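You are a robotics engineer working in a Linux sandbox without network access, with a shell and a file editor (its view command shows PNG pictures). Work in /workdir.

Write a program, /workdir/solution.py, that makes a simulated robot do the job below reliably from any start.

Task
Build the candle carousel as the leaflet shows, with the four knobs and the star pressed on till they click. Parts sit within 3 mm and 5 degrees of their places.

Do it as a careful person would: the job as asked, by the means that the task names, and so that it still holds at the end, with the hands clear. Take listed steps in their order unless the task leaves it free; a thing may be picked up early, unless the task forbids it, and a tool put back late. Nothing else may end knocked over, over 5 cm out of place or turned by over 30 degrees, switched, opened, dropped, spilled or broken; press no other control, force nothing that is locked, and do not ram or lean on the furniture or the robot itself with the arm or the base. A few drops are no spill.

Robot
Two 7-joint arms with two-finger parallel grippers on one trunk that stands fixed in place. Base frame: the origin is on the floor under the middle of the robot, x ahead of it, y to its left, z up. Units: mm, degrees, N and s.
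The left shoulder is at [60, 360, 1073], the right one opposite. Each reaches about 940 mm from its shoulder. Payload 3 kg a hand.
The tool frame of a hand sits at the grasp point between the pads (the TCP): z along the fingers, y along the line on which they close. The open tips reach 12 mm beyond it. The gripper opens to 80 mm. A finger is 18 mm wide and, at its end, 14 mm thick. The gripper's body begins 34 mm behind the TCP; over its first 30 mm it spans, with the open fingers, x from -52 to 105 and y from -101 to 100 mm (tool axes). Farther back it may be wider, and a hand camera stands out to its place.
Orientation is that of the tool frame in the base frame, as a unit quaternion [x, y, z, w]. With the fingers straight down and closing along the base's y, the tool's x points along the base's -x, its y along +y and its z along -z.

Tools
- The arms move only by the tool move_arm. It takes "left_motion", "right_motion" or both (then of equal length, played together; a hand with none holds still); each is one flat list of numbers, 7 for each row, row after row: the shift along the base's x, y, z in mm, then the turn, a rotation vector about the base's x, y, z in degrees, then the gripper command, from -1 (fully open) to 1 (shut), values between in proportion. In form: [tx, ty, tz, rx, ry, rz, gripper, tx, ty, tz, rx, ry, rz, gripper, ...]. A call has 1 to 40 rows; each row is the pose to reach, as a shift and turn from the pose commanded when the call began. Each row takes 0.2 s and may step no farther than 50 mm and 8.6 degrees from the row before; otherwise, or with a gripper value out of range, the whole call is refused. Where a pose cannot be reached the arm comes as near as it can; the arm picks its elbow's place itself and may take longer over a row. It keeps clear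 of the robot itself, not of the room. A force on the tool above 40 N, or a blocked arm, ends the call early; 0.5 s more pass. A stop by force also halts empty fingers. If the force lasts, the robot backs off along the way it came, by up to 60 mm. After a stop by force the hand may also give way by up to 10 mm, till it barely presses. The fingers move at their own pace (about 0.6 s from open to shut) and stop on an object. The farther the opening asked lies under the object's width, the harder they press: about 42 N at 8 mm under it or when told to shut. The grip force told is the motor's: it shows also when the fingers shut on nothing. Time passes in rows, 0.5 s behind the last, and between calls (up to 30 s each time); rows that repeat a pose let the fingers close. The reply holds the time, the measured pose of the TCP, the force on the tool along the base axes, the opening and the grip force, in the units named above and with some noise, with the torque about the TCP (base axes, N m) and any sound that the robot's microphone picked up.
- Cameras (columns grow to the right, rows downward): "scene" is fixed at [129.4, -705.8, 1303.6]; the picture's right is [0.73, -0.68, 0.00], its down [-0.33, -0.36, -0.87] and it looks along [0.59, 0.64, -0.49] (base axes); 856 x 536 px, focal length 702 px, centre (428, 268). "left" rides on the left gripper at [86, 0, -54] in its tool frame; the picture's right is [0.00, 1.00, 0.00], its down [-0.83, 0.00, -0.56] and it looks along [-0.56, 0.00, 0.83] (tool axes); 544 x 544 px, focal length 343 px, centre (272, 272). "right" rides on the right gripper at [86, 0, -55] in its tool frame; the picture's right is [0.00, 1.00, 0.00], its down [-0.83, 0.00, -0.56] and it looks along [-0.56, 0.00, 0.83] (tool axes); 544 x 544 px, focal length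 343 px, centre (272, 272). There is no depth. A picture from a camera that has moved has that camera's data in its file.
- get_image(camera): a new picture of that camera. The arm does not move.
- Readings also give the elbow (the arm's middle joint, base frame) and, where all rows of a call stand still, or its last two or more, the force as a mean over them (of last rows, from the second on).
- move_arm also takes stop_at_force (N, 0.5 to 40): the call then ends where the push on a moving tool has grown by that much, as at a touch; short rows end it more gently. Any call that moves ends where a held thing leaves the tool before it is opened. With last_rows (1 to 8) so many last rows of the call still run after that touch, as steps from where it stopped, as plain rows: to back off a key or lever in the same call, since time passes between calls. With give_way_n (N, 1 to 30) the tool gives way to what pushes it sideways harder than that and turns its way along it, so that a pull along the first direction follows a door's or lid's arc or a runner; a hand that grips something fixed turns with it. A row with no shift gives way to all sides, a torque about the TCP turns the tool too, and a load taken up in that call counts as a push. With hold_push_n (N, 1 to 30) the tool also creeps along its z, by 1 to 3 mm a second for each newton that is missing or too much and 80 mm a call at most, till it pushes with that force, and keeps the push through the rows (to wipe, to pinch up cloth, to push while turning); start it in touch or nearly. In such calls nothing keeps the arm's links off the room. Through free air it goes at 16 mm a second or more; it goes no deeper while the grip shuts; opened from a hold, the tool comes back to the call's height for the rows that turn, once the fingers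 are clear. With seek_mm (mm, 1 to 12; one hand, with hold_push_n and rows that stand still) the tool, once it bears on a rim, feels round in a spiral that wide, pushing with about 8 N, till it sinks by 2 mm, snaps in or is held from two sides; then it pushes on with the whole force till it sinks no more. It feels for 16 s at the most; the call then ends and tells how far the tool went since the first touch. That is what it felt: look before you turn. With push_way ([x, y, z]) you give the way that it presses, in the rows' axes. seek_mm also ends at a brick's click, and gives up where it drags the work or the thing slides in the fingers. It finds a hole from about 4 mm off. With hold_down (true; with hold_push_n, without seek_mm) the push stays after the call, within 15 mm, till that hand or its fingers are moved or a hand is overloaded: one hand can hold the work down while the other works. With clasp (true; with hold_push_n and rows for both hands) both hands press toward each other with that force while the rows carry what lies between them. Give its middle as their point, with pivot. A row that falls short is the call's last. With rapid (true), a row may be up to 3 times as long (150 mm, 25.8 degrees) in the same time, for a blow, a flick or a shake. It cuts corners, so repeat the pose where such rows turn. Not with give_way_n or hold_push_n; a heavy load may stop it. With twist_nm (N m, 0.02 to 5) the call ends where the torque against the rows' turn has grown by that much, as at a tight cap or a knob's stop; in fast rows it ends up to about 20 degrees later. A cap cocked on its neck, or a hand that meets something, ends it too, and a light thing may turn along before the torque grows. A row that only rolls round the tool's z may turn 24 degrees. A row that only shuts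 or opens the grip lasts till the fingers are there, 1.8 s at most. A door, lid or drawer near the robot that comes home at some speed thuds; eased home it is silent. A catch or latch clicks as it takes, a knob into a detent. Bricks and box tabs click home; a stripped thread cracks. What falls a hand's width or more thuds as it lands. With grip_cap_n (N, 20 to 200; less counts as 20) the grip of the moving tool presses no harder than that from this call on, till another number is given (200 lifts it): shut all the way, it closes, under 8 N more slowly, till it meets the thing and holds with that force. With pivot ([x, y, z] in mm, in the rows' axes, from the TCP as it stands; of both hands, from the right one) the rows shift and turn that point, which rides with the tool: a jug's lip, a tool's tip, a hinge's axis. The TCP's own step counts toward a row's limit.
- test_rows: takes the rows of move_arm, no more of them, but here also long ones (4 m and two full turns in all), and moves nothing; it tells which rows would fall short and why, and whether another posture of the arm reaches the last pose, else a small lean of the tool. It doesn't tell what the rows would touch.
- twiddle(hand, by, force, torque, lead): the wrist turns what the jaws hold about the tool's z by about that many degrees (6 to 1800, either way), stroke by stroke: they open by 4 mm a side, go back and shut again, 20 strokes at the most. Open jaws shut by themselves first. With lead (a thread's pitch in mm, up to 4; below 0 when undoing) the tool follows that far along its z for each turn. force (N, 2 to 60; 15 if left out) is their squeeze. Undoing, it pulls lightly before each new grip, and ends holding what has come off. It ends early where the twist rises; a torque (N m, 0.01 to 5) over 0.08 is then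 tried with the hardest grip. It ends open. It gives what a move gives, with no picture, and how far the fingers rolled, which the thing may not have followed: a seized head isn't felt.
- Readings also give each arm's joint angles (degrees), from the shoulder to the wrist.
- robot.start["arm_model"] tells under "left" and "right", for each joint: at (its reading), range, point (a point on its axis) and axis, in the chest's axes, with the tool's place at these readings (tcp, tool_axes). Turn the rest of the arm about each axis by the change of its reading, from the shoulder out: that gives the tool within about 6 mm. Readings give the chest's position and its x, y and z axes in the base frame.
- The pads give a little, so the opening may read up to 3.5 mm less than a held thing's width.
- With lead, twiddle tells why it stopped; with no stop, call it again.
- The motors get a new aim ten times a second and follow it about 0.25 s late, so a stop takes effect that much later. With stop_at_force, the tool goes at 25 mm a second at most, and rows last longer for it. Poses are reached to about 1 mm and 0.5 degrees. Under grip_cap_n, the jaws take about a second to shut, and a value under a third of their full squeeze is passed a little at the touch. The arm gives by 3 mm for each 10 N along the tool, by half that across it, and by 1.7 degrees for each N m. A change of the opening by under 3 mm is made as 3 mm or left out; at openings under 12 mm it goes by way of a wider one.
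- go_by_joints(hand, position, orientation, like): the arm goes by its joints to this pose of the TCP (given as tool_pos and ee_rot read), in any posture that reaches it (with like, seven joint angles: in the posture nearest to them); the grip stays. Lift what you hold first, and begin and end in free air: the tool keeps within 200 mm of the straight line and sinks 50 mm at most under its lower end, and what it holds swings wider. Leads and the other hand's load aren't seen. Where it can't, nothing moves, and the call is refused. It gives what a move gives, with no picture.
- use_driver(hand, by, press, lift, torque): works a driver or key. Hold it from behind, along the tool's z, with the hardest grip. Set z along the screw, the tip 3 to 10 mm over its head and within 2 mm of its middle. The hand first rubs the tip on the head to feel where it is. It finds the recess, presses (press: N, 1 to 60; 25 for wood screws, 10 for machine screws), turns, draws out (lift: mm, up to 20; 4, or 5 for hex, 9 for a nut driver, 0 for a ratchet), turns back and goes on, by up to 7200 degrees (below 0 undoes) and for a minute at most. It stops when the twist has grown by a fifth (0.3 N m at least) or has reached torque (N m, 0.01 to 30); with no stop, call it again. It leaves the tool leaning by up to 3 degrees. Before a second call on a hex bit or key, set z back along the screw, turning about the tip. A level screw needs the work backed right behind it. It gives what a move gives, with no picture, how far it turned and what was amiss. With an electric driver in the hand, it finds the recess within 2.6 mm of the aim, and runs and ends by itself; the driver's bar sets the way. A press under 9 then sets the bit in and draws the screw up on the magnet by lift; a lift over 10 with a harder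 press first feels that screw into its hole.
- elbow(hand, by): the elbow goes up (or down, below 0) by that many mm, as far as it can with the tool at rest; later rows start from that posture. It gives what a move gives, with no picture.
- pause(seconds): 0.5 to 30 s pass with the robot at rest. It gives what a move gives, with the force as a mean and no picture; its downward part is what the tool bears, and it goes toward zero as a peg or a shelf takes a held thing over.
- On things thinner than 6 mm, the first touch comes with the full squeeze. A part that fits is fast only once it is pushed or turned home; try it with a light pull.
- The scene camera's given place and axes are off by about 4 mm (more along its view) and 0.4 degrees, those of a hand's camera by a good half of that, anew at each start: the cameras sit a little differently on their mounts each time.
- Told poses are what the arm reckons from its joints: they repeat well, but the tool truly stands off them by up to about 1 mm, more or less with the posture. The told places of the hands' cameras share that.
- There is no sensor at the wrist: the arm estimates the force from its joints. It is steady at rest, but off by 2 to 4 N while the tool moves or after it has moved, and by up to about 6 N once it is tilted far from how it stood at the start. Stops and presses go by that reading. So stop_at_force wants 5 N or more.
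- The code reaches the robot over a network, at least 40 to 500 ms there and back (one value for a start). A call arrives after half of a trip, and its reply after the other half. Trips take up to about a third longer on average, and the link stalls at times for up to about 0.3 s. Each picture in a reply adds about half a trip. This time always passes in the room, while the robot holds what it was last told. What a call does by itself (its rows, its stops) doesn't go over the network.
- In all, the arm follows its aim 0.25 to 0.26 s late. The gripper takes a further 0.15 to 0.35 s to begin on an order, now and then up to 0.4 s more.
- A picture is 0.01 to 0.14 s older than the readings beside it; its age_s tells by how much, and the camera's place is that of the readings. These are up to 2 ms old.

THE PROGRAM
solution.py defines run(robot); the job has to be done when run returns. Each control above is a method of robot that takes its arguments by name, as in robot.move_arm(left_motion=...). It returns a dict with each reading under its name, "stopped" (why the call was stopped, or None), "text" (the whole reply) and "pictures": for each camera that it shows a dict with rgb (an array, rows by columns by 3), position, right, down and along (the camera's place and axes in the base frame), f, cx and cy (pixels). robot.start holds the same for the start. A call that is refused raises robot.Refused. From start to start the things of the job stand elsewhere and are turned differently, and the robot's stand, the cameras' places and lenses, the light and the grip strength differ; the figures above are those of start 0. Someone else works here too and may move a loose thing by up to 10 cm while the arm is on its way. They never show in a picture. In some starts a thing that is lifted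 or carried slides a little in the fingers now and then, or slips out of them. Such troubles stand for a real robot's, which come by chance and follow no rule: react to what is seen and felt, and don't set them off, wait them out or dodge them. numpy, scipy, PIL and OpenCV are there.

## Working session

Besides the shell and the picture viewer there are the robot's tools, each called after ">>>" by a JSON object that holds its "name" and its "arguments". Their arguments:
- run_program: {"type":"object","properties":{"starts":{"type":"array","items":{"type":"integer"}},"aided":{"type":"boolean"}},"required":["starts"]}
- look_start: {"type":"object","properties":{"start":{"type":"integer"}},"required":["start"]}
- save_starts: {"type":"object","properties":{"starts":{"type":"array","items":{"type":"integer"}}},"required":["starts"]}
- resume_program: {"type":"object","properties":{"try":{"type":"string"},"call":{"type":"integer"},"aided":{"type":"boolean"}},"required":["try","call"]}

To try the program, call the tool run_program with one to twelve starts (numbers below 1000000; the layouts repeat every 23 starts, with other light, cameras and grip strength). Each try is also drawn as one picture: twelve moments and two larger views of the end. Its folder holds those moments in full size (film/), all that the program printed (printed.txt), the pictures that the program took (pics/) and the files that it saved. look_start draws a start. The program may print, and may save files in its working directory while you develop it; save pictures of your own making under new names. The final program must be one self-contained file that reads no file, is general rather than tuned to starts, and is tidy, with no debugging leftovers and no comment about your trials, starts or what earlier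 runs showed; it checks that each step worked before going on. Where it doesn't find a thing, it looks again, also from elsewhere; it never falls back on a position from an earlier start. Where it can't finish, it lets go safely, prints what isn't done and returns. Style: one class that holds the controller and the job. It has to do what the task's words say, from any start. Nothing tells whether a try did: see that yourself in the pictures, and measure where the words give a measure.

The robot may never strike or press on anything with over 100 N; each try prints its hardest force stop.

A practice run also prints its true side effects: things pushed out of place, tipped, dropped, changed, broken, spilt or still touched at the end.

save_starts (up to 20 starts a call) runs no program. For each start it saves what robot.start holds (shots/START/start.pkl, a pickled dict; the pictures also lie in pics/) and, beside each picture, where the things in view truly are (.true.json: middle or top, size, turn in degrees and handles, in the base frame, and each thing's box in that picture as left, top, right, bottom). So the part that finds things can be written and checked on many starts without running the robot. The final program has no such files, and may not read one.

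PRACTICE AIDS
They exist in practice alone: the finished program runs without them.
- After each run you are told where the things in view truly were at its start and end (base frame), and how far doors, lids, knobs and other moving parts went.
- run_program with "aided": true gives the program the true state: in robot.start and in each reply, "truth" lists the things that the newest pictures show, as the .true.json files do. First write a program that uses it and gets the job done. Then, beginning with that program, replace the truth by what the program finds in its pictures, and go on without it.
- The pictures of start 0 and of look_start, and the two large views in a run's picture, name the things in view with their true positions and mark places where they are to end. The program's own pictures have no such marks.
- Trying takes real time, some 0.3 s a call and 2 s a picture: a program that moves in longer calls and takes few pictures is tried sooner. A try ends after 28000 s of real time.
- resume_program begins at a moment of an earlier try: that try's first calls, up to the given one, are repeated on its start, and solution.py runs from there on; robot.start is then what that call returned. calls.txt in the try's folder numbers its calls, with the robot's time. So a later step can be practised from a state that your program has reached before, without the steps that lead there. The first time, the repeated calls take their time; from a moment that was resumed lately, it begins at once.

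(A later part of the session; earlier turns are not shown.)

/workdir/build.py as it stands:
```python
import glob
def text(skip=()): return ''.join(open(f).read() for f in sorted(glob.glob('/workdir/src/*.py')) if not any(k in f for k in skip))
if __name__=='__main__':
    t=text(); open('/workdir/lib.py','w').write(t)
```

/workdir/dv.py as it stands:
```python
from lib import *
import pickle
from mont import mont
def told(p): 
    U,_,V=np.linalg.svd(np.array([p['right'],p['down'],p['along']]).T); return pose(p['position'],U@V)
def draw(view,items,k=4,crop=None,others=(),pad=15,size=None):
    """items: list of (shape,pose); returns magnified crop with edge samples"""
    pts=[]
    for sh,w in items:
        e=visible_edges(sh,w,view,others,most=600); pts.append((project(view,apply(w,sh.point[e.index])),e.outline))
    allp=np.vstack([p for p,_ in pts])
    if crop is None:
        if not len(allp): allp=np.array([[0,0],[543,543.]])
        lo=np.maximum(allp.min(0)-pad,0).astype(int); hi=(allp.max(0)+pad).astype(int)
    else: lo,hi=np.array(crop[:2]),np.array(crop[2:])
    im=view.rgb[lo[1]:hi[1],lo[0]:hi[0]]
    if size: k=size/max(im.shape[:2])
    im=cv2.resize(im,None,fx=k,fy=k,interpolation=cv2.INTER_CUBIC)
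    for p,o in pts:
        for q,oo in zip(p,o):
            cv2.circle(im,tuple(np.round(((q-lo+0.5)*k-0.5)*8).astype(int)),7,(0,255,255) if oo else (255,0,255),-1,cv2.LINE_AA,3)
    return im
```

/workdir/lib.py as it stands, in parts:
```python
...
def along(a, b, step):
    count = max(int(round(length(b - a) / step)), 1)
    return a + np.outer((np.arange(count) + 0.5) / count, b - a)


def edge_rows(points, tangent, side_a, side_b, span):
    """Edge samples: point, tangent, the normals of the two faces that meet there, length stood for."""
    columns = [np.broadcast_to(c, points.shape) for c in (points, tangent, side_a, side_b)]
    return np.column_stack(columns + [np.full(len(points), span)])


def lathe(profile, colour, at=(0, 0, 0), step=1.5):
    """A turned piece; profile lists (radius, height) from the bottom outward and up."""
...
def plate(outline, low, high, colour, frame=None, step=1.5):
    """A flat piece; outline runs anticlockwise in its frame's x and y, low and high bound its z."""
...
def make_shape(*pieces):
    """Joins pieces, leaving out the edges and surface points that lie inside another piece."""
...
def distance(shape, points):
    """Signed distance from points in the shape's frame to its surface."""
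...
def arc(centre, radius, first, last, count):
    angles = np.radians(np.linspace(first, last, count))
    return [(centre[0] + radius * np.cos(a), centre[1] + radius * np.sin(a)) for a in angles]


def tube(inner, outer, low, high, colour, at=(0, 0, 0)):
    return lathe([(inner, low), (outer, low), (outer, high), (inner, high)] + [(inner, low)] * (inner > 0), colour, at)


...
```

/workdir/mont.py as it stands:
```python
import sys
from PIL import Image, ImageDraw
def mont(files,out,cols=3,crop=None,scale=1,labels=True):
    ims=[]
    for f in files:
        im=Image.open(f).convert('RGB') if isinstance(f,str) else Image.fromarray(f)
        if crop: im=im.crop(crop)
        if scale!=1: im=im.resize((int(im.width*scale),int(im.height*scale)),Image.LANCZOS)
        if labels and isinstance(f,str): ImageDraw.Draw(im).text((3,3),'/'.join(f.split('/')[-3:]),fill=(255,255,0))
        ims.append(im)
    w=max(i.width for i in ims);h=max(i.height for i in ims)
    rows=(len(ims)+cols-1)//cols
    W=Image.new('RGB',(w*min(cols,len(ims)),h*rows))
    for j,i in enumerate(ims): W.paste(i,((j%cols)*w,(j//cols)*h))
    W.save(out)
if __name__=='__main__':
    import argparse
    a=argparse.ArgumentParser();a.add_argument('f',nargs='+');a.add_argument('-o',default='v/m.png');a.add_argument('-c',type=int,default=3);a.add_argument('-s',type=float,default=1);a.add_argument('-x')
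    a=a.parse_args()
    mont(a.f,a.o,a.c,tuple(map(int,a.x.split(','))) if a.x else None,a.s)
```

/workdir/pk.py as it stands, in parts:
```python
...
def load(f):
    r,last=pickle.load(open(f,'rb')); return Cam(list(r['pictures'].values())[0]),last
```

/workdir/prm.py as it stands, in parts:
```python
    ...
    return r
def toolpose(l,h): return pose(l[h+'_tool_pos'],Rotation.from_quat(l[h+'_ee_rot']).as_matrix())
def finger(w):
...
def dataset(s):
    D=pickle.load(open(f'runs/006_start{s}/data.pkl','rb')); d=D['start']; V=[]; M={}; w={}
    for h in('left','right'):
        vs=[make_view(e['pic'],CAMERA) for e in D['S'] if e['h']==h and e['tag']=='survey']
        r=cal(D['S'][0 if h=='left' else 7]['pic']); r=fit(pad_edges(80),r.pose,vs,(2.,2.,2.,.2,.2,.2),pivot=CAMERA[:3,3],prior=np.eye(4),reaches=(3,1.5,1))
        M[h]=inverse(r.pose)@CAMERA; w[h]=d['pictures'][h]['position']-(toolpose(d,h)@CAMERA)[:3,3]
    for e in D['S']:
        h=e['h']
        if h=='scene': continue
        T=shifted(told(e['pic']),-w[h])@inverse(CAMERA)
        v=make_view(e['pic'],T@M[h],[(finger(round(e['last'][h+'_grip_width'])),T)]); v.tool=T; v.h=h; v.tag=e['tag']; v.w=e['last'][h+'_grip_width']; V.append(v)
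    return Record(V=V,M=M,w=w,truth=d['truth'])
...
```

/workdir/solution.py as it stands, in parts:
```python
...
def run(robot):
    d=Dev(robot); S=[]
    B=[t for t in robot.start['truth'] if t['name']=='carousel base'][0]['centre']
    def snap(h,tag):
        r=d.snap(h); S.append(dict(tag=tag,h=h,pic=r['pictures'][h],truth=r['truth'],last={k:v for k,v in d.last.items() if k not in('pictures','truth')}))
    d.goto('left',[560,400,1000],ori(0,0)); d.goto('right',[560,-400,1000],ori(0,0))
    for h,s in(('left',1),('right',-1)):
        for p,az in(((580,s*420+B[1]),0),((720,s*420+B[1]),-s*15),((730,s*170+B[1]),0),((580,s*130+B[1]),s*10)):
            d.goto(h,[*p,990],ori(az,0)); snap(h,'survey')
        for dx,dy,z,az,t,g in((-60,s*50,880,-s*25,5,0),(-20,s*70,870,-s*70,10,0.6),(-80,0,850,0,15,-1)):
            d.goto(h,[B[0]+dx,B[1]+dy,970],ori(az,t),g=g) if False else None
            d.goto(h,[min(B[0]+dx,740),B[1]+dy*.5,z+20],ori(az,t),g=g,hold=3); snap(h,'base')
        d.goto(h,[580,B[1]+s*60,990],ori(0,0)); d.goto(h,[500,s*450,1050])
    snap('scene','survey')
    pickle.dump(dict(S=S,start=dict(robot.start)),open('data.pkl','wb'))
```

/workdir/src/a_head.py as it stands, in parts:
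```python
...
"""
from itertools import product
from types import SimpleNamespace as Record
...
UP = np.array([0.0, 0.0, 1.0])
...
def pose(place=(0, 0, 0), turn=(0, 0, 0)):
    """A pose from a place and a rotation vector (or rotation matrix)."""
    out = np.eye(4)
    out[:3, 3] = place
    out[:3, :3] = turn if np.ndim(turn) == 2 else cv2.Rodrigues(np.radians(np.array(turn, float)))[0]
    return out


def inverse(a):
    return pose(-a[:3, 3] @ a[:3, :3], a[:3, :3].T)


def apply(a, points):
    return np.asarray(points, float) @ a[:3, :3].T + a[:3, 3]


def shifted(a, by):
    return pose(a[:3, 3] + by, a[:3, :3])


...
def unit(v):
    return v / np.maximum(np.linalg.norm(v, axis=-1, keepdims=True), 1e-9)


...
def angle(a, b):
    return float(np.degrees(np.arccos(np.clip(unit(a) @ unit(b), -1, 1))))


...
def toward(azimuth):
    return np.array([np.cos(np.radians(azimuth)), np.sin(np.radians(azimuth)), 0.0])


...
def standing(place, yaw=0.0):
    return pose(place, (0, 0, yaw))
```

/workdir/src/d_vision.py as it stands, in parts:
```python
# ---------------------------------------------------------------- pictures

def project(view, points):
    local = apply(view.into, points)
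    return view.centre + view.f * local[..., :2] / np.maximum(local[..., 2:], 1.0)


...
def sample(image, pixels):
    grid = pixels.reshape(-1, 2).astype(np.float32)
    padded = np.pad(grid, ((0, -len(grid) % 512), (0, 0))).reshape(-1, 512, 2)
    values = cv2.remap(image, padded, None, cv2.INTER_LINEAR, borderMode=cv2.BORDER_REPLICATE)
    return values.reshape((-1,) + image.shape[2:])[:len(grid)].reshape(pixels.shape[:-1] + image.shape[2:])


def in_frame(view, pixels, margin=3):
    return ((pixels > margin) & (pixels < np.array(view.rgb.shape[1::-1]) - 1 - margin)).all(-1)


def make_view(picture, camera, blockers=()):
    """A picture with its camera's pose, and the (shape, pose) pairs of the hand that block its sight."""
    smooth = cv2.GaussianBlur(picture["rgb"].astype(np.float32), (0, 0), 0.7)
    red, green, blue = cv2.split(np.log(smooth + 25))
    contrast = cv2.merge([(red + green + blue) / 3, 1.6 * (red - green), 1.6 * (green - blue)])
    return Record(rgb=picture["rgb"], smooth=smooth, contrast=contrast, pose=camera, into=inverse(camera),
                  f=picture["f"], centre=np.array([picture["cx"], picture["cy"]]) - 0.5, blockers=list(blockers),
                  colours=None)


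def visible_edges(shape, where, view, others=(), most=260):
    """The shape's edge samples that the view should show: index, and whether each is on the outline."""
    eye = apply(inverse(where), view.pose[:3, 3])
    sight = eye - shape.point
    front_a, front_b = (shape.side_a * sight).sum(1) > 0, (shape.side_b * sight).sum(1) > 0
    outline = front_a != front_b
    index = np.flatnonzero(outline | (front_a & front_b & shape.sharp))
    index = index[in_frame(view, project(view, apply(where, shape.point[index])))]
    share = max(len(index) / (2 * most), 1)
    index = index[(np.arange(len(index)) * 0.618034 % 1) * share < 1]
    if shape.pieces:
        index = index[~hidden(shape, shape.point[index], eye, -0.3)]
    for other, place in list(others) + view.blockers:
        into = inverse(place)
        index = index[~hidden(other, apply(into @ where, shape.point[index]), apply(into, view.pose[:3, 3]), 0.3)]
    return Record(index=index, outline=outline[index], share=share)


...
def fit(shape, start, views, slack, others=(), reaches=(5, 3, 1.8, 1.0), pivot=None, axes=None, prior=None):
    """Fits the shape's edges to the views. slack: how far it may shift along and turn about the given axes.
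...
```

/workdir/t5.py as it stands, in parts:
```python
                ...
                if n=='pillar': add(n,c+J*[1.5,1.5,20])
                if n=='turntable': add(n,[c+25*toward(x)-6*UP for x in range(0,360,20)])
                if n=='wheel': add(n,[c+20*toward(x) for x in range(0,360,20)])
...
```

View /workdir/v/m.png

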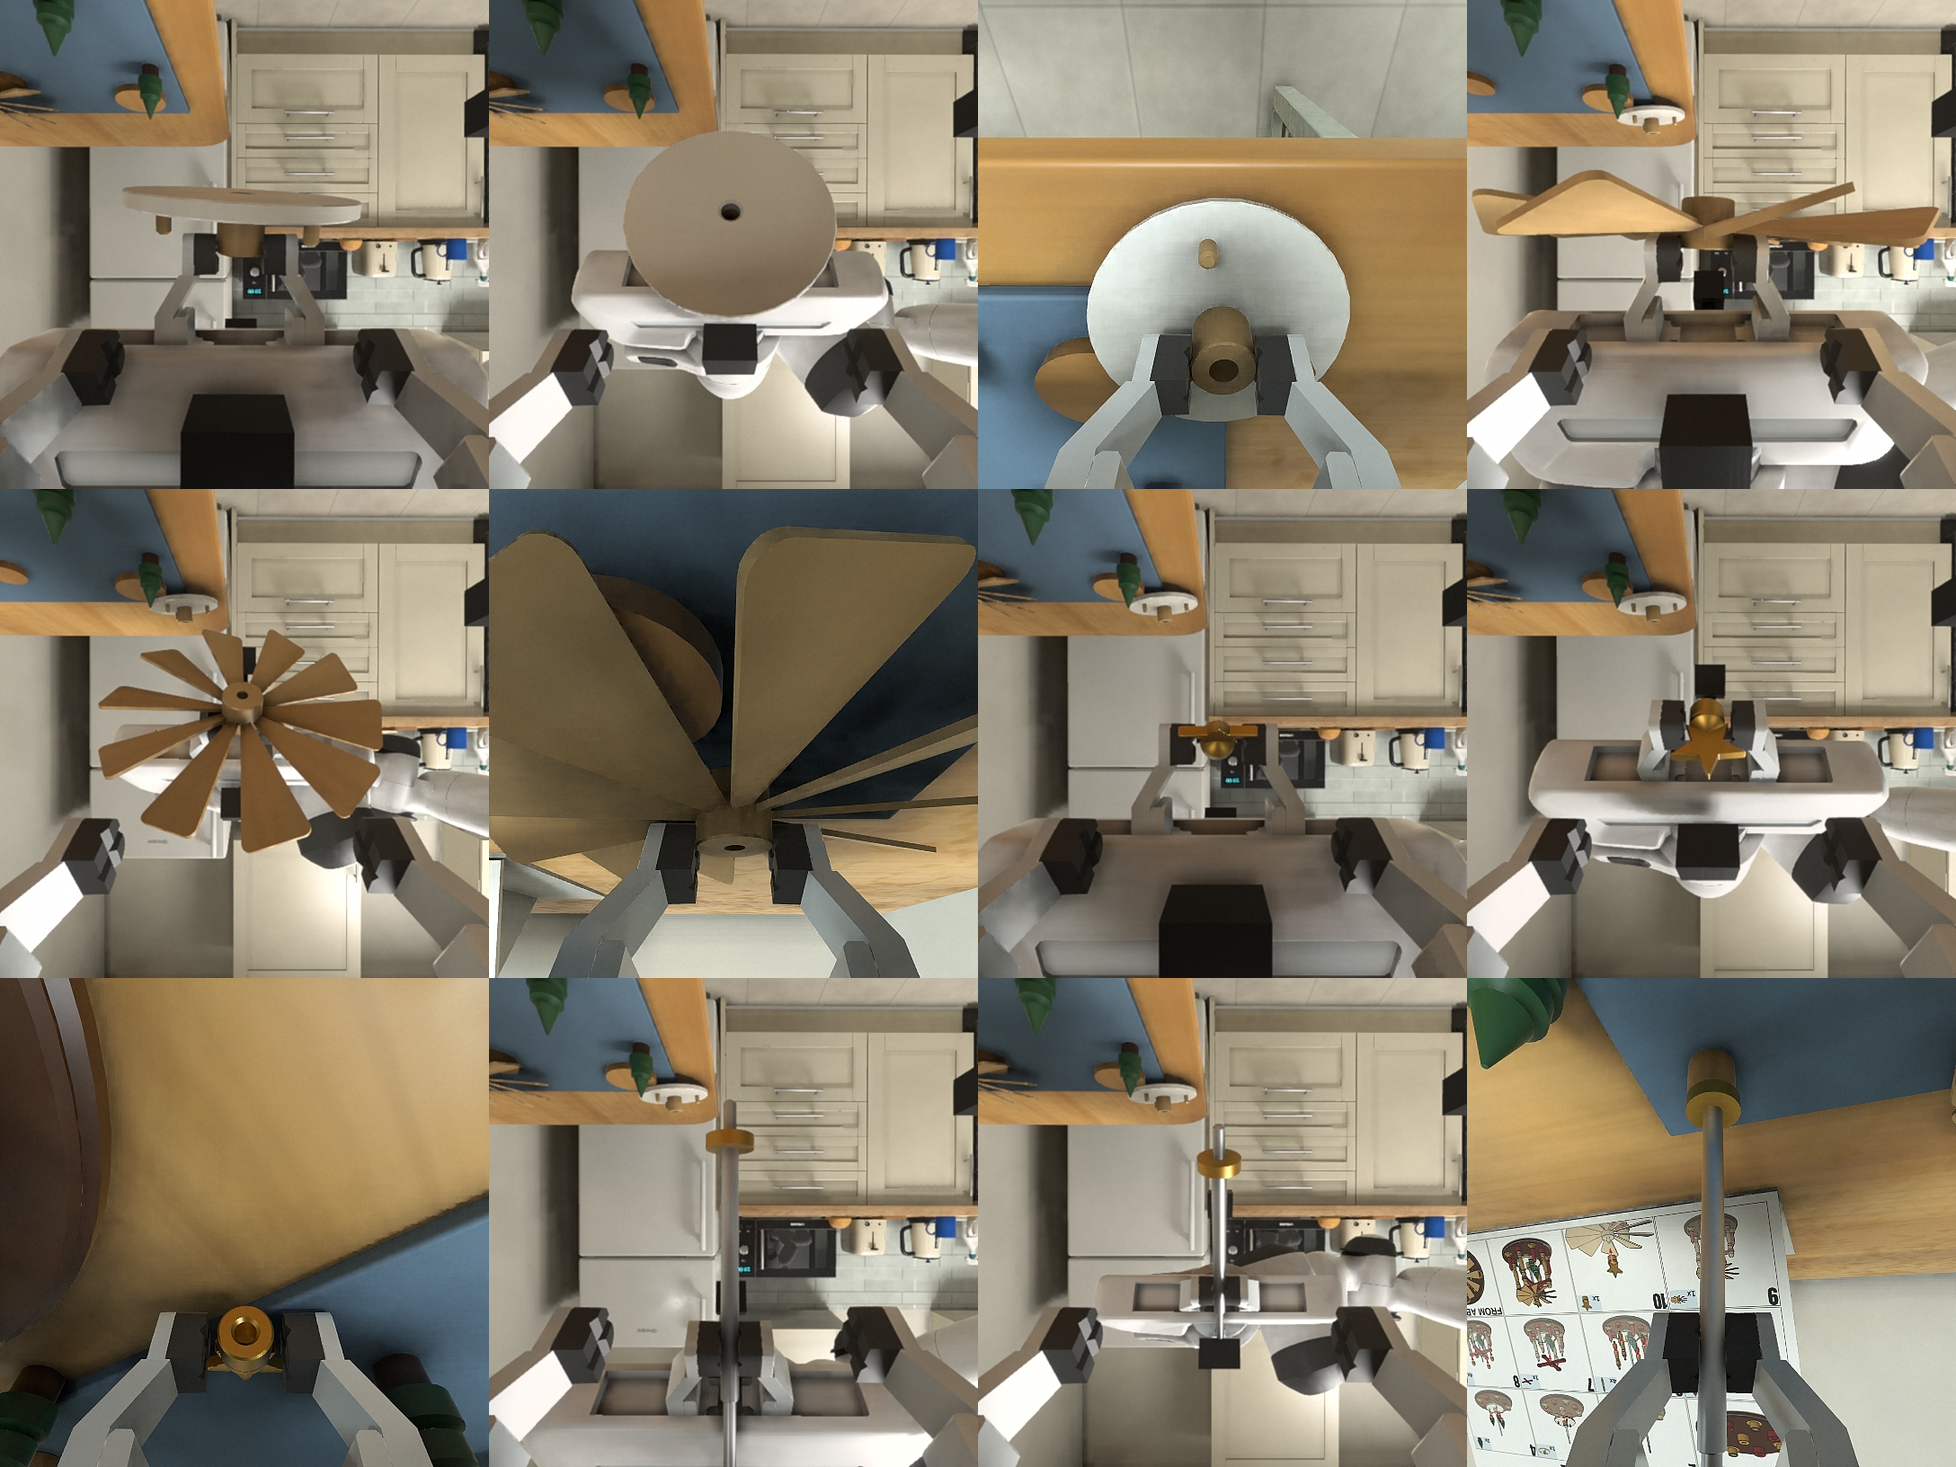

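```bash
cd /workdir
cat > src/c_parts.py <<'E'


# ---------------------------------------------------------------- the parts and the hand

TABLE, MAT = 740.0, 8.0

# Middle and half width of each colour in saturation, hue and brightness.
TONES = {
    "any": ((0, 0, 0), (99, 99, 99)),
    "red": ((1.00, -0.80, 4.0), (0.60, 0.52, 9.0)),
    "green": ((-0.03, 0.72, 4.0), (0.32, 0.45, 9.0)),
    "white": ((0.06, 0.06, 5.3), (0.22, 0.16, 0.7)),
    "steel": ((0.10, 0.06, 4.5), (0.32, 0.20, 9.0)),
    "dark": ((0.07, 0.05, 3.5), (0.40, 0.30, 1.1)),
    "wood": ((0.55, 0.21, 4.5), (0.12, 0.14, 9.0)),
    "brass": ((1.90, 0.90, 4.5), (0.95, 0.65, 9.0)),
    "brown": ((0.55, -0.05, 4.0), (0.28, 0.15, 9.0)),
    "blue": ((-0.34, 0.08, 4.0), (0.20, 0.18, 9.0)),
    "table": ((0.76, 0.25, 4.5), (0.20, 0.15, 9.0)),
}
COLOURS = list(TONES)

PILLAR_RING, CANDLE_RING, PEG_RING = 70.7, 82.0, 33.0


def base_shape():
    disc = lathe([(0, 0), (101, 0), (101, 16), (99, 18), (0, 18)], "brown")
    bush = [(0, 18), (11.75, 18), (11.75, 36), (4.8, 36), (3.3, 34.5), (3.3, 19), (0, 19)]
    socket = [(0, 18), (12, 18), (12, 33.5), (5.8, 33.5), (4.3, 32), (4.3, 18.5), (0, 18.5)]
    cup = [(0, 18), (16, 18), (16, 20), (10.3, 20), (10.3, 34.5), (8.3, 34.5), (7.3, 33.5), (7.3, 20), (0, 20)]
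    return make_shape(disc, lathe(bush, "brass"),
                      *[lathe(socket, "red", PILLAR_RING * toward(45 + 90 * k)) for k in range(4)],
                      *[lathe(cup, "brass", CANDLE_RING * toward(90 * k)) for k in range(4)])


def spindle_shape():
    shaft = [(0, 0), (2, 0), (3, 1), (3, 14), (4, 14), (4, 132), (2.5, 133), (2.5, 165), (1.5, 166), (0, 166)]
    return make_shape(lathe(shaft, "steel"), tube(0, 11, 14, 20, "brass"))


def turntable_shape():
    peg = [(0, 6), (3, 6), (3, 16), (2, 17), (0, 17)]
    return make_shape(lathe([(4.5, 1.5), (6, 0), (48, 0), (48, 6), (4.5, 6)], "white"), tube(4.5, 10, 6, 26, "wood"),
                      *[lathe(peg, "wood", PEG_RING * toward(120 * k)) for k in range(3)])


def tree_shape():
    trunk = [(0, 11), (3.4, 11), (3.4, 1.2), (4.6, 0), (8.8, 0), (8.8, 13), (0, 13)]
    crown = [(0, 13), (12.5, 13), (12.5, 23), (7, 25.5), (10, 25.5), (10, 33), (3.75, 37), (7.4, 37), (0.4, 54), (0, 54)]
    return make_shape(lathe(crown, "green"), lathe(trunk, "brown"))


def candle_shape():
    return make_shape(lathe([(0, 0), (6, 0), (7, 1), (7, 53.5), (3, 60), (0, 60)], "red"))


def pillar_shape():
    return make_shape(lathe([(0, 0), (3, 0), (4, 1), (4, 14), (9, 14), (9, 24), (6, 27.25), (8.5, 31), (6, 34.5),
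                             (9, 50), (8.25, 66), (6, 82), (8.5, 86), (6, 90), (9, 93), (9, 109), (4, 109), (4, 127),
                             (3, 128), (0, 128)], "wood"))


def brace_shape():
    arm = [(10, -7.5), (64, -7.5), (64, 7.5), (10, 7.5)]
    return make_shape(tube(5, 14, 0, 16, "red"),
                      *[tube(4.4, 11, 0, 10, "red", PILLAR_RING * toward(90 * k)) for k in range(4)],
                      *[plate(arm, 0, 10, "red", standing((0, 0, 0), 90 * k)) for k in range(4)])


def knob_shape():
    return make_shape(lathe([(0, 9), (4.2, 9), (4.2, 1), (5.2, 0), (9, 0)] + arc((0, 11), 9, 0, 90, 8), "wood"))


def fan_shape():
    blade = [(10, -3.5), (80, -16), (83, -13), (83, 13), (80, 16), (10, 3.5)]
    return make_shape(tube(2.9, 11.5, 0, 22, "wood"),
                      *[plate(blade, -1.5, 1.5, "wood", standing((0, 0, 13), 36 * k) @ pose(turn=(28, 0, 0)))
                        for k in range(10)])


def star_shape():
    points = [(6.6 if k % 2 else 15) * toward(90 + 36 * k)[:2] for k in range(10)]
    return make_shape(lathe([(0, 9), (2.6, 9), (2.6, 1.2), (3.8, 0), (8, 0), (8, 13), (0, 19)], "brass"),
                      plate(points, -2, 2, "brass", pose((0, 0, 24), (90, 0, 0))))


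def part(shape, count, period=0, tilts=(0,), leans=2.0):
    """A kind of part. period: the turn after which it looks the same (0 if round); tilts: how it may rest."""
    return Record(shape=shape, count=count, period=period, tilts=tilts, leans=leans)


PARTS = {
    "base": part(base_shape(), 1, 90, leans=0.3),
    "spindle": part(spindle_shape(), 1, tilts=(0, 93)),
    "turntable": part(turntable_shape(), 1, 120, leans=8),
    "tree": part(tree_shape(), 3, tilts=(0, 95)),
    "candle": part(candle_shape(), 4, tilts=(0, 90)),
    "pillar": part(pillar_shape(), 4, tilts=(0, 90)),
    "brace": part(brace_shape(), 1, 90, leans=6),
    "knob": part(knob_shape(), 4, tilts=(0, 90, 180)),
    "fan": part(fan_shape(), 1, 36, leans=6),
    "star": part(star_shape(), 1, 180, tilts=(0, 95)),
}

CAMERA = pose((85.7, 0, -54), (0, -34.24, 0)) @ pose(turn=(0, 0, 90))
PAD = dict(x1=10.16,y1=9.3,z2=-6.46,y2=7.98,tip=10.01,back=-5.33)


def pad_edges(opening):
    """The straight edges of both finger pads that the hand's camera sees, in the tool frame."""
    rows = []
    P=PAD
    for s in (1, -1):
        for a, b, out in (((8.7, 9, P['tip']), (8.7, 3, P['tip']), UP), ((P['x1'], P['y1'], -5), (P['x1'], P['y1'], 7), (0, s, 0)),
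                          ((6, P['y2'], P['z2']), (-7, P['y2'], P['z2']), (0, s, 0)),
                          ((-8.7, 9.5, P['back']), (-8.7, 3, P['back']), (-1, 0, 0))):
            a, b = (np.add(end, (0, opening / 2, 0)) * (1, s, 1) for end in (a, b))
            eye, out = unit(CAMERA[:3, 3] - a), 0.1 * np.array(out)
            rows.append(edge_rows(along(a, b, 0.7), unit(b - a), out + eye, out - eye, 0.7))
    rows = np.vstack(rows)
    return Record(pieces=(), point=rows[:, :3], tangent=rows[:, 3:6], side_a=rows[:, 6:9], side_b=rows[:, 9:12],
                  span=rows[:, 12], colour=np.full(len(rows), COLOURS.index("dark")), sharp=np.ones(len(rows), bool))


@lru_cache(None)
def fingers(opening):
    """Both fingers in the tool frame."""
    outline = np.array([(0, -7), (7, -30), (0, -34), (0, -40), (28, -40), (26, -30), (15, -7), (14, 12), (0, 12)])
    frame = pose(turn=[[0, 0, 1], [1, 0, 0], [0, 1, 0]])
    return make_shape(*[plate((outline + (opening / 2, 0))[::side] * (side, 1), -10.5, 10.5, "any", frame)
                        for side in (1, -1)])
E
sed -i 's/^from itertools import product/from functools import lru_cache\nfrom itertools import product/' src/a_head.py
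python - <<'E'
import re
s=open('/workdir/src/d_vision.py').read()
a=s.index('def make_view'); b=s.index('def visible_edges')
s=s[:a]+'''def tones(rgb):
    """Saturation, hue and brightness, on a scale that the exposure does not change."""
    red, green, blue = cv2.split(np.log(cv2.GaussianBlur(rgb.astype(np.float32), (0, 0), 1.0) + 6))
    return red - blue, 2 * green - red - blue, (red + green + blue) / 3


def colour_balance(views):
    """A camera's colour cast and gain, from the table and the mats in its views."""
    ground = np.mgrid[600:880:4, -480:540:4, TABLE:TABLE + 1].reshape(3, -1).T
    seen = np.vstack([sample(cv2.merge(tones(view.rgb)[:2]), pixels[sample(view.free, pixels) * in_frame(view, pixels) > 0])
                      for view in views for pixels in [project(view, ground)]])
    table, mat = (np.median(seen[abs(seen[:, 0] - np.percentile(seen[:, 0], p)) < 0.1], axis=0) for p in (80, 8))
    for _ in range(4):
        table, mat = (np.median(seen[np.abs(seen - middle).max(1) < 0.15], axis=0) for middle in (table, mat))
    return Record(table=table, gain=1.05 / np.clip(table[0] - mat[0], 0.8, 1.35))


def add_colours(view, balance):
    """Gives the view a map for each colour: how well each pixel matches it, from 0 to 1."""
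    saturation, hue, brightness = tones(view.rgb)
    seen = (0.73 + (saturation - float(balance.table[0])) * float(balance.gain),
            0.25 + (hue - float(balance.table[1])) * float(balance.gain), brightness)
    view.colours = np.array([1 / (1 + sum(((s - m) / w) ** 2 for s, m, w in zip(seen, *tone)) ** 2)
                             for tone in TONES.values()], np.float32)


def make_view(picture, camera, tool, opening):
    """A hand camera's picture with the poses of camera and tool."""
    red, green, blue = cv2.split(np.log(cv2.GaussianBlur(picture["rgb"].astype(np.float32), (0, 0), 0.7) + 25))
    view = Record(rgb=picture["rgb"], pose=camera, into=inverse(camera), tool=tool, f=picture["f"], colours=None,
                  centre=np.array([picture["cx"], picture["cy"]]) - 0.5, free=np.ones(red.shape, np.float32),
                  contrast=cv2.merge([(red + green + blue) / 3, 1.6 * (red - green), 1.6 * (green - blue)]),
                  blockers=[(fingers(round(opening)), tool)])
    for finger in view.blockers[0][0].pieces:
        corners = np.round(project(view, apply(tool, finger.skin))).astype(np.int32)
        cv2.fillConvexPoly(view.free, cv2.convexHull(corners), 0)
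    return view


'''+s[b:]
open('/workdir/src/d_vision.py','w').write(s)
E
cat > src/e_search.py <<'E'


# ---------------------------------------------------------------- finding things

VOXEL = 3.0


def colour_volume(views, colour, low, size):
    """For each voxel of a box (indexed z, y, x), how well the views agree that it has the colour."""
    total = np.zeros((*size[::-1], 2), np.float32)
    for view in views:
        image = cv2.merge([view.colours[COLOURS.index(colour)] * view.free, view.free])
        lens = np.array([[view.f, 0, view.centre[0]], [0, view.f, view.centre[1]], [0, 0, 1]]) @ view.into[:3]
        for k, level in enumerate(total):
            warp = lens @ [[VOXEL, 0, low[0]], [0, VOXEL, low[1]], [0, 0, low[2] + k * VOXEL], [0, 0, 1]]
            level += cv2.warpPerspective(image, warp, tuple(map(int, size[:2])), flags=cv2.INTER_LINEAR | cv2.WARP_INVERSE_MAP)
    return total[..., 0] / np.maximum(total[..., 1], 1.5)


def resting(shape, tilt):
    """The shape tipped over by tilt, with its middle over the origin and its lowest point on it."""
    tipped = pose(turn=(tilt, 0, 0)) @ pose(-shape.middle * [0, 0, 1])
    return shifted(tipped, -apply(tipped, shape.skin)[:, 2].min() * UP)


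@lru_cache(None)
def probes(kind, tilt):
    """For each colour of a resting part: points that should have it, and points beside them that should not."""
    shape = PARTS[kind].shape
    where = resting(shape, tilt)
    skin = apply(where, shape.skin)
    grid = np.mgrid[tuple(slice(a, b, 2.0) for a, b in zip(skin.min(0) - (9, 9, -2), skin.max(0) + (9, 9, 0)))]
    grid, out = np.moveaxis(grid, 0, -1), {}
    for colour in dict.fromkeys(piece.colour for piece in shape.pieces):
        pieces = Record(pieces=[piece for piece in shape.pieces if piece.colour == colour])
        gap = distance(pieces, apply(inverse(where), grid.reshape(-1, 3))).reshape(grid.shape[:3])
        inside, beside = grid[gap < -0.8], grid[(gap < 8) & (gap.min(2, keepdims=True) > 3.5)]
        out[colour] = [points[np.random.default_rng(0).choice(len(points), 60 if shape.radius > 40 else 30)]
                       for points in (inside, beside)]
    return out


def rests(kind, tilts=None, step=7.0):
    """The ways in which a part may rest: tilt and yaw, in steps that move its ends by about step mm."""
    this = PARTS[kind]
    for tilt in tilts or this.tilts:
        period = 360 if tilt % 180 else this.period
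        count = max(int(np.radians(period) * min(this.shape.radius, 60) / step), 1)
        yield from ((tilt, yaw) for yaw in np.arange(count) * period / count)


def search(kind, views, low, high, most):
    """Likely poses of a part whose foot lies in a box, by its colours alone: (score, pose), the best first."""
    shape = PARTS[kind].shape
    edge = int(shape.radius / VOXEL) + 5
    low = np.array(low, float) - VOXEL * np.array([edge, edge, 0])
    levels = int((high[2] - low[2]) / VOXEL) + 1
    size = np.r_[((high[:2] - low[:2]) / VOXEL).astype(int) + edge, levels + int(np.ptp(shape.skin[:, 2]) / VOXEL) + 4]
    volumes = {colour: colour_volume(views, colour, low, size).ravel() for colour in probes(kind, 0)}
    strides = np.array([1, size[0], size[0] * size[1]])
    everywhere = np.mgrid[edge:size[0] - edge, edge:size[1] - edge, :levels].reshape(3, -1).T @ strides
    main = next(iter(volumes))
    stained = np.flatnonzero(volumes[main] > 0.4)
    allowed = np.zeros(size.prod(), bool)
    allowed[everywhere] = True
    found = []
    for tilt, yaw in rests(kind):
        turn = standing((0, 0, 0), yaw)
        offsets = {colour: [np.round(apply(turn, points) / VOXEL).astype(int) @ strides for points in pair]
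                   for colour, pair in probes(kind, tilt).items()}
        cells = np.unique(np.concatenate([stained - offset for offset in offsets[main][0][:3]]))
        cells = cells[allowed[np.clip(cells, 0, len(allowed) - 1)]]
        cells = cells[volumes[main][cells[:, None] + offsets[main][0][:10]].mean(1) > 0.35]
        score = np.mean([volumes[colour][cells[:, None] + inside].mean(1) - volumes[colour][cells[:, None] + beside].mean(1)
                         for colour, (inside, beside) in offsets.items()], axis=0)
        places = low + VOXEL * np.column_stack(np.unravel_index(cells, size[::-1])[::-1])
        found += [(score[i], standing(places[i], yaw) @ resting(shape, tilt)) for i in peaks(score, places, most)]
    middles = np.array([apply(where, shape.middle) for _, where in found]).reshape(-1, 3)
    return [found[i] for i in peaks(np.array([score for score, _ in found]), middles, most)]


def peaks(score, places, most):
    """The indices of the best scores, none of them close to a better one."""
    score, out = score.copy(), []
    while len(out) < most and len(score) and score.max() > 0.08:
        out.append(score.argmax())
        score[np.hypot(*(places - places[out[-1]])[:, :2].T) < 14] = 0
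    return out
E
cat > ds.py <<'E'
from dv import *
def toolpose(l,h): return pose(l[h+'_tool_pos'],Rotation.from_quat(l[h+'_ee_rot']).as_matrix())
def calv(pics):
    vs=[make_view(p,CAMERA,np.eye(4),80) for p in pics]
    for v in vs: v.blockers=[]
    sh=pad_edges(80); S=(2.,2.,2.,.2,.2,.2)
    r=max((fit(sh,pose(CAMERA[:3,:3]@[dx,dy,0]),vs[:1],S,pivot=CAMERA[:3,3],prior=np.eye(4)) for dx,dy in product((-2.5,0,2.5),repeat=2)),key=lambda r:r.score)
    r=fit(sh,r.pose,vs,S,pivot=CAMERA[:3,3],prior=np.eye(4),reaches=(3,1.5,1))
    return inverse(r.pose)@CAMERA
def dataset(s):
    D=pickle.load(open(f'runs/006_start{s}/data.pkl','rb')); d=D['start']; V=[]; M={}; w={}; B={}
    for h in('left','right'):
        M[h]=calv([e['pic'] for e in D['S'] if e['h']==h and e['tag']=='survey']); w[h]=d['pictures'][h]['position']-(toolpose(d,h)@CAMERA)[:3,3]
    for e in D['S']:
        h=e['h']
        if h=='scene': continue
        T=shifted(told(e['pic']),-w[h])@inverse(CAMERA)
        v=make_view(e['pic'],T@M[h],T,e['last'][h+'_grip_width']); v.h=h; v.tag=e['tag']; v.w=e['last'][h+'_grip_width']; V.append(v)
    for h in M:
        B[h]=colour_balance([v for v in V if v.h==h and v.tag=='survey'])
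        for v in V:
            if v.h==h: add_colours(v,B[h])
    return Record(V=V,M=M,w=w,B=B,truth=d['truth'],S=[v for v in V if v.tag=='survey'])
NAMES={'carousel base':'base','steel spindle':'spindle','white turntable':'turntable','fir tree':'tree','turned pillar':'pillar','red cross brace':'brace','little red candle':'candle','fan wheel':'fan','pillar knob':'knob'}
STARTS=(1,2,4,5,8,11,19,22)
PAL=dict(red=(255,0,0),green=(0,200,0),white=(255,255,255),wood=(255,150,255),brass=(255,255,0),brown=(120,60,0),blue=(0,0,255),table=(0,130,130),steel=(100,100,100))
def classim(v):
    im=sum(v.colours[COLOURS.index(c)][...,None]*np.array(p) for c,p in PAL.items())
    return (np.clip(im,0,255)*(0.4+0.6*v.free[...,None])).astype(np.uint8)
E
python build.py; cat > t8.py <<'E'
from ds import *
import time
ims=[]
for s in (1,5,22):
    D=dataset(s); print(s,D.B)
    ims+=[classim(D.S[i]) for i in(0,2,4,7)]
mont(ims,'v/m.png',4,scale=0.9)
for kind in PARTS:
    t=time.time(); r=search(kind,D.S,(500,-560,740),np.array((960,680,756)),PARTS[kind].count+3)
    print(kind,round(time.time()-t,1),[(round(float(s),2),apply(w,PARTS[kind].shape.middle).round().astype(int).tolist(),round(angle(w[:3,2],UP))) for s,w in r])
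for t in D.truth: print(t['name'],t['centre'],t['tilt'])
E
python t8.py
```

```text
1 {'left': namespace(table=array([0.77687657, 0.24940899], dtype=float32), gain=np.float32(1.0120847)), 'right': namespace(table=array([0.65566313, 0.3002631 ], dtype=float32), gain=np.float32(0.9996382))}
5 {'left': namespace(table=array([0.7680887 , 0.22730139], dtype=float32), gain=np.float32(1.0107267)), 'right': namespace(table=array([0.6943416 , 0.28545693], dtype=float32), gain=np.float32(1.0021073))}
22 {'left': namespace(table=array([0.763607  , 0.26551628], dtype=float32), gain=np.float32(1.0053437)), 'right': namespace(table=array([0.7572269, 0.2489616], dtype=float32), gain=np.float32(1.0090228))}
base 1.0 [(0.53, [728, 118, 764], 0), (0.25, [716, 109, 773], 0), (0.22, [743, 115, 758], 0), (0.21, [716, 130, 773], 0)]
spindle 34.9 [(0.26, [524, 385, 763], 93), (0.24, [524, -179, 754], 93), (0.24, [524, -164, 751], 93), (0.24, [524, -194, 748], 93)]
turntable 1.9 [(0.7, [581, 427, 768], 0), (0.3, [590, 439, 765], 0), (0.3, [590, 415, 753], 0), (0.25, [803, -518, 765], 0)]
tree 0.6 [(0.41, [656, 541, 767], 95), (0.4, [902, 262, 755], 95), (0.35, [824, 373, 767], 95), (0.23, [836, 382, 761], 95), (0.21, [836, 361, 755], 95), (0.17, [803, 376, 779], 0)]
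candle 0.5 [(0.76, [764, -263, 759], 90), (0.76, [848, -278, 759], 90), (0.73, [836, -266, 762], 90), (0.68, [773, -191, 759], 90), (0.66, [761, -182, 759], 90), (0.64, [842, -197, 762], 90), (0.62, [701, -59, 785], 0)]
pillar 11.8 [(0.49, [797, -59, 813], 0), (0.46, [755, 517, 764], 90), (0.45, [767, 499, 764], 90), (0.45, [857, -116, 819], 0), (0.43, [791, 562, 752], 90), (0.41, [830, -59, 761], 90), (0.41, [830, 511, 764], 90)]
brace 0.2 [(0.78, [806, -230, 760], 0), (0.43, [818, -239, 751], 0), (0.36, [821, -269, 760], 0), (0.34, [824, -224, 760], 0)]
knob 0.6 [(0.85, [659, -161, 759], 0), (0.82, [584, 427, 764], 90), (0.62, [743, 583, 755], 90), (0.62, [800, -56, 764], 90), (0.61, [743, 472, 764], 90), (0.6, [716, 550, 758], 90), (0.6, [797, -110, 764], 90)]
fan 0.4 [(0.55, [782, 526, 766], 0), (0.53, [794, 511, 757], 0), (0.44, [818, 505, 766], 0), (0.44, [797, 526, 751], 0)]
star 0.2 [(0.74, [734, 43, 760], 95), (0.71, [650, 121, 760], 95), (0.68, [734, 202, 760], 95), (0.67, [812, 127, 760], 95)]
carousel base [731.0, 118.0, 758.0] 0
steel spindle [814.0, 276.0, 833.0] 0
white turntable [583.0, 427.0, 765.0] 15
fir tree [819.0, 375.0, 775.0] 0
fir tree [657.0, 539.0, 767.0] 0
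fir tree [902.0, 261.0, 753.0] 90
turned pillar [861.0, -62.0, 814.0] 0
turned pillar [858.0, -117.0, 814.0] 0
turned pillar [801.0, -58.0, 814.0] 0
turned pillar [798.0, -113.0, 814.0] 0
red cross brace [806.0, -231.0, 764.0] 0
little red candle [706.0, -63.0, 778.0] 0
little red candle [702.0, -129.0, 778.0] 0
little red candle [698.0, -194.0, 778.0] 0
little red candle [694.0, -260.0, 778.0] 0
fan wheel [788.0, 525.0, 758.0] 10
```

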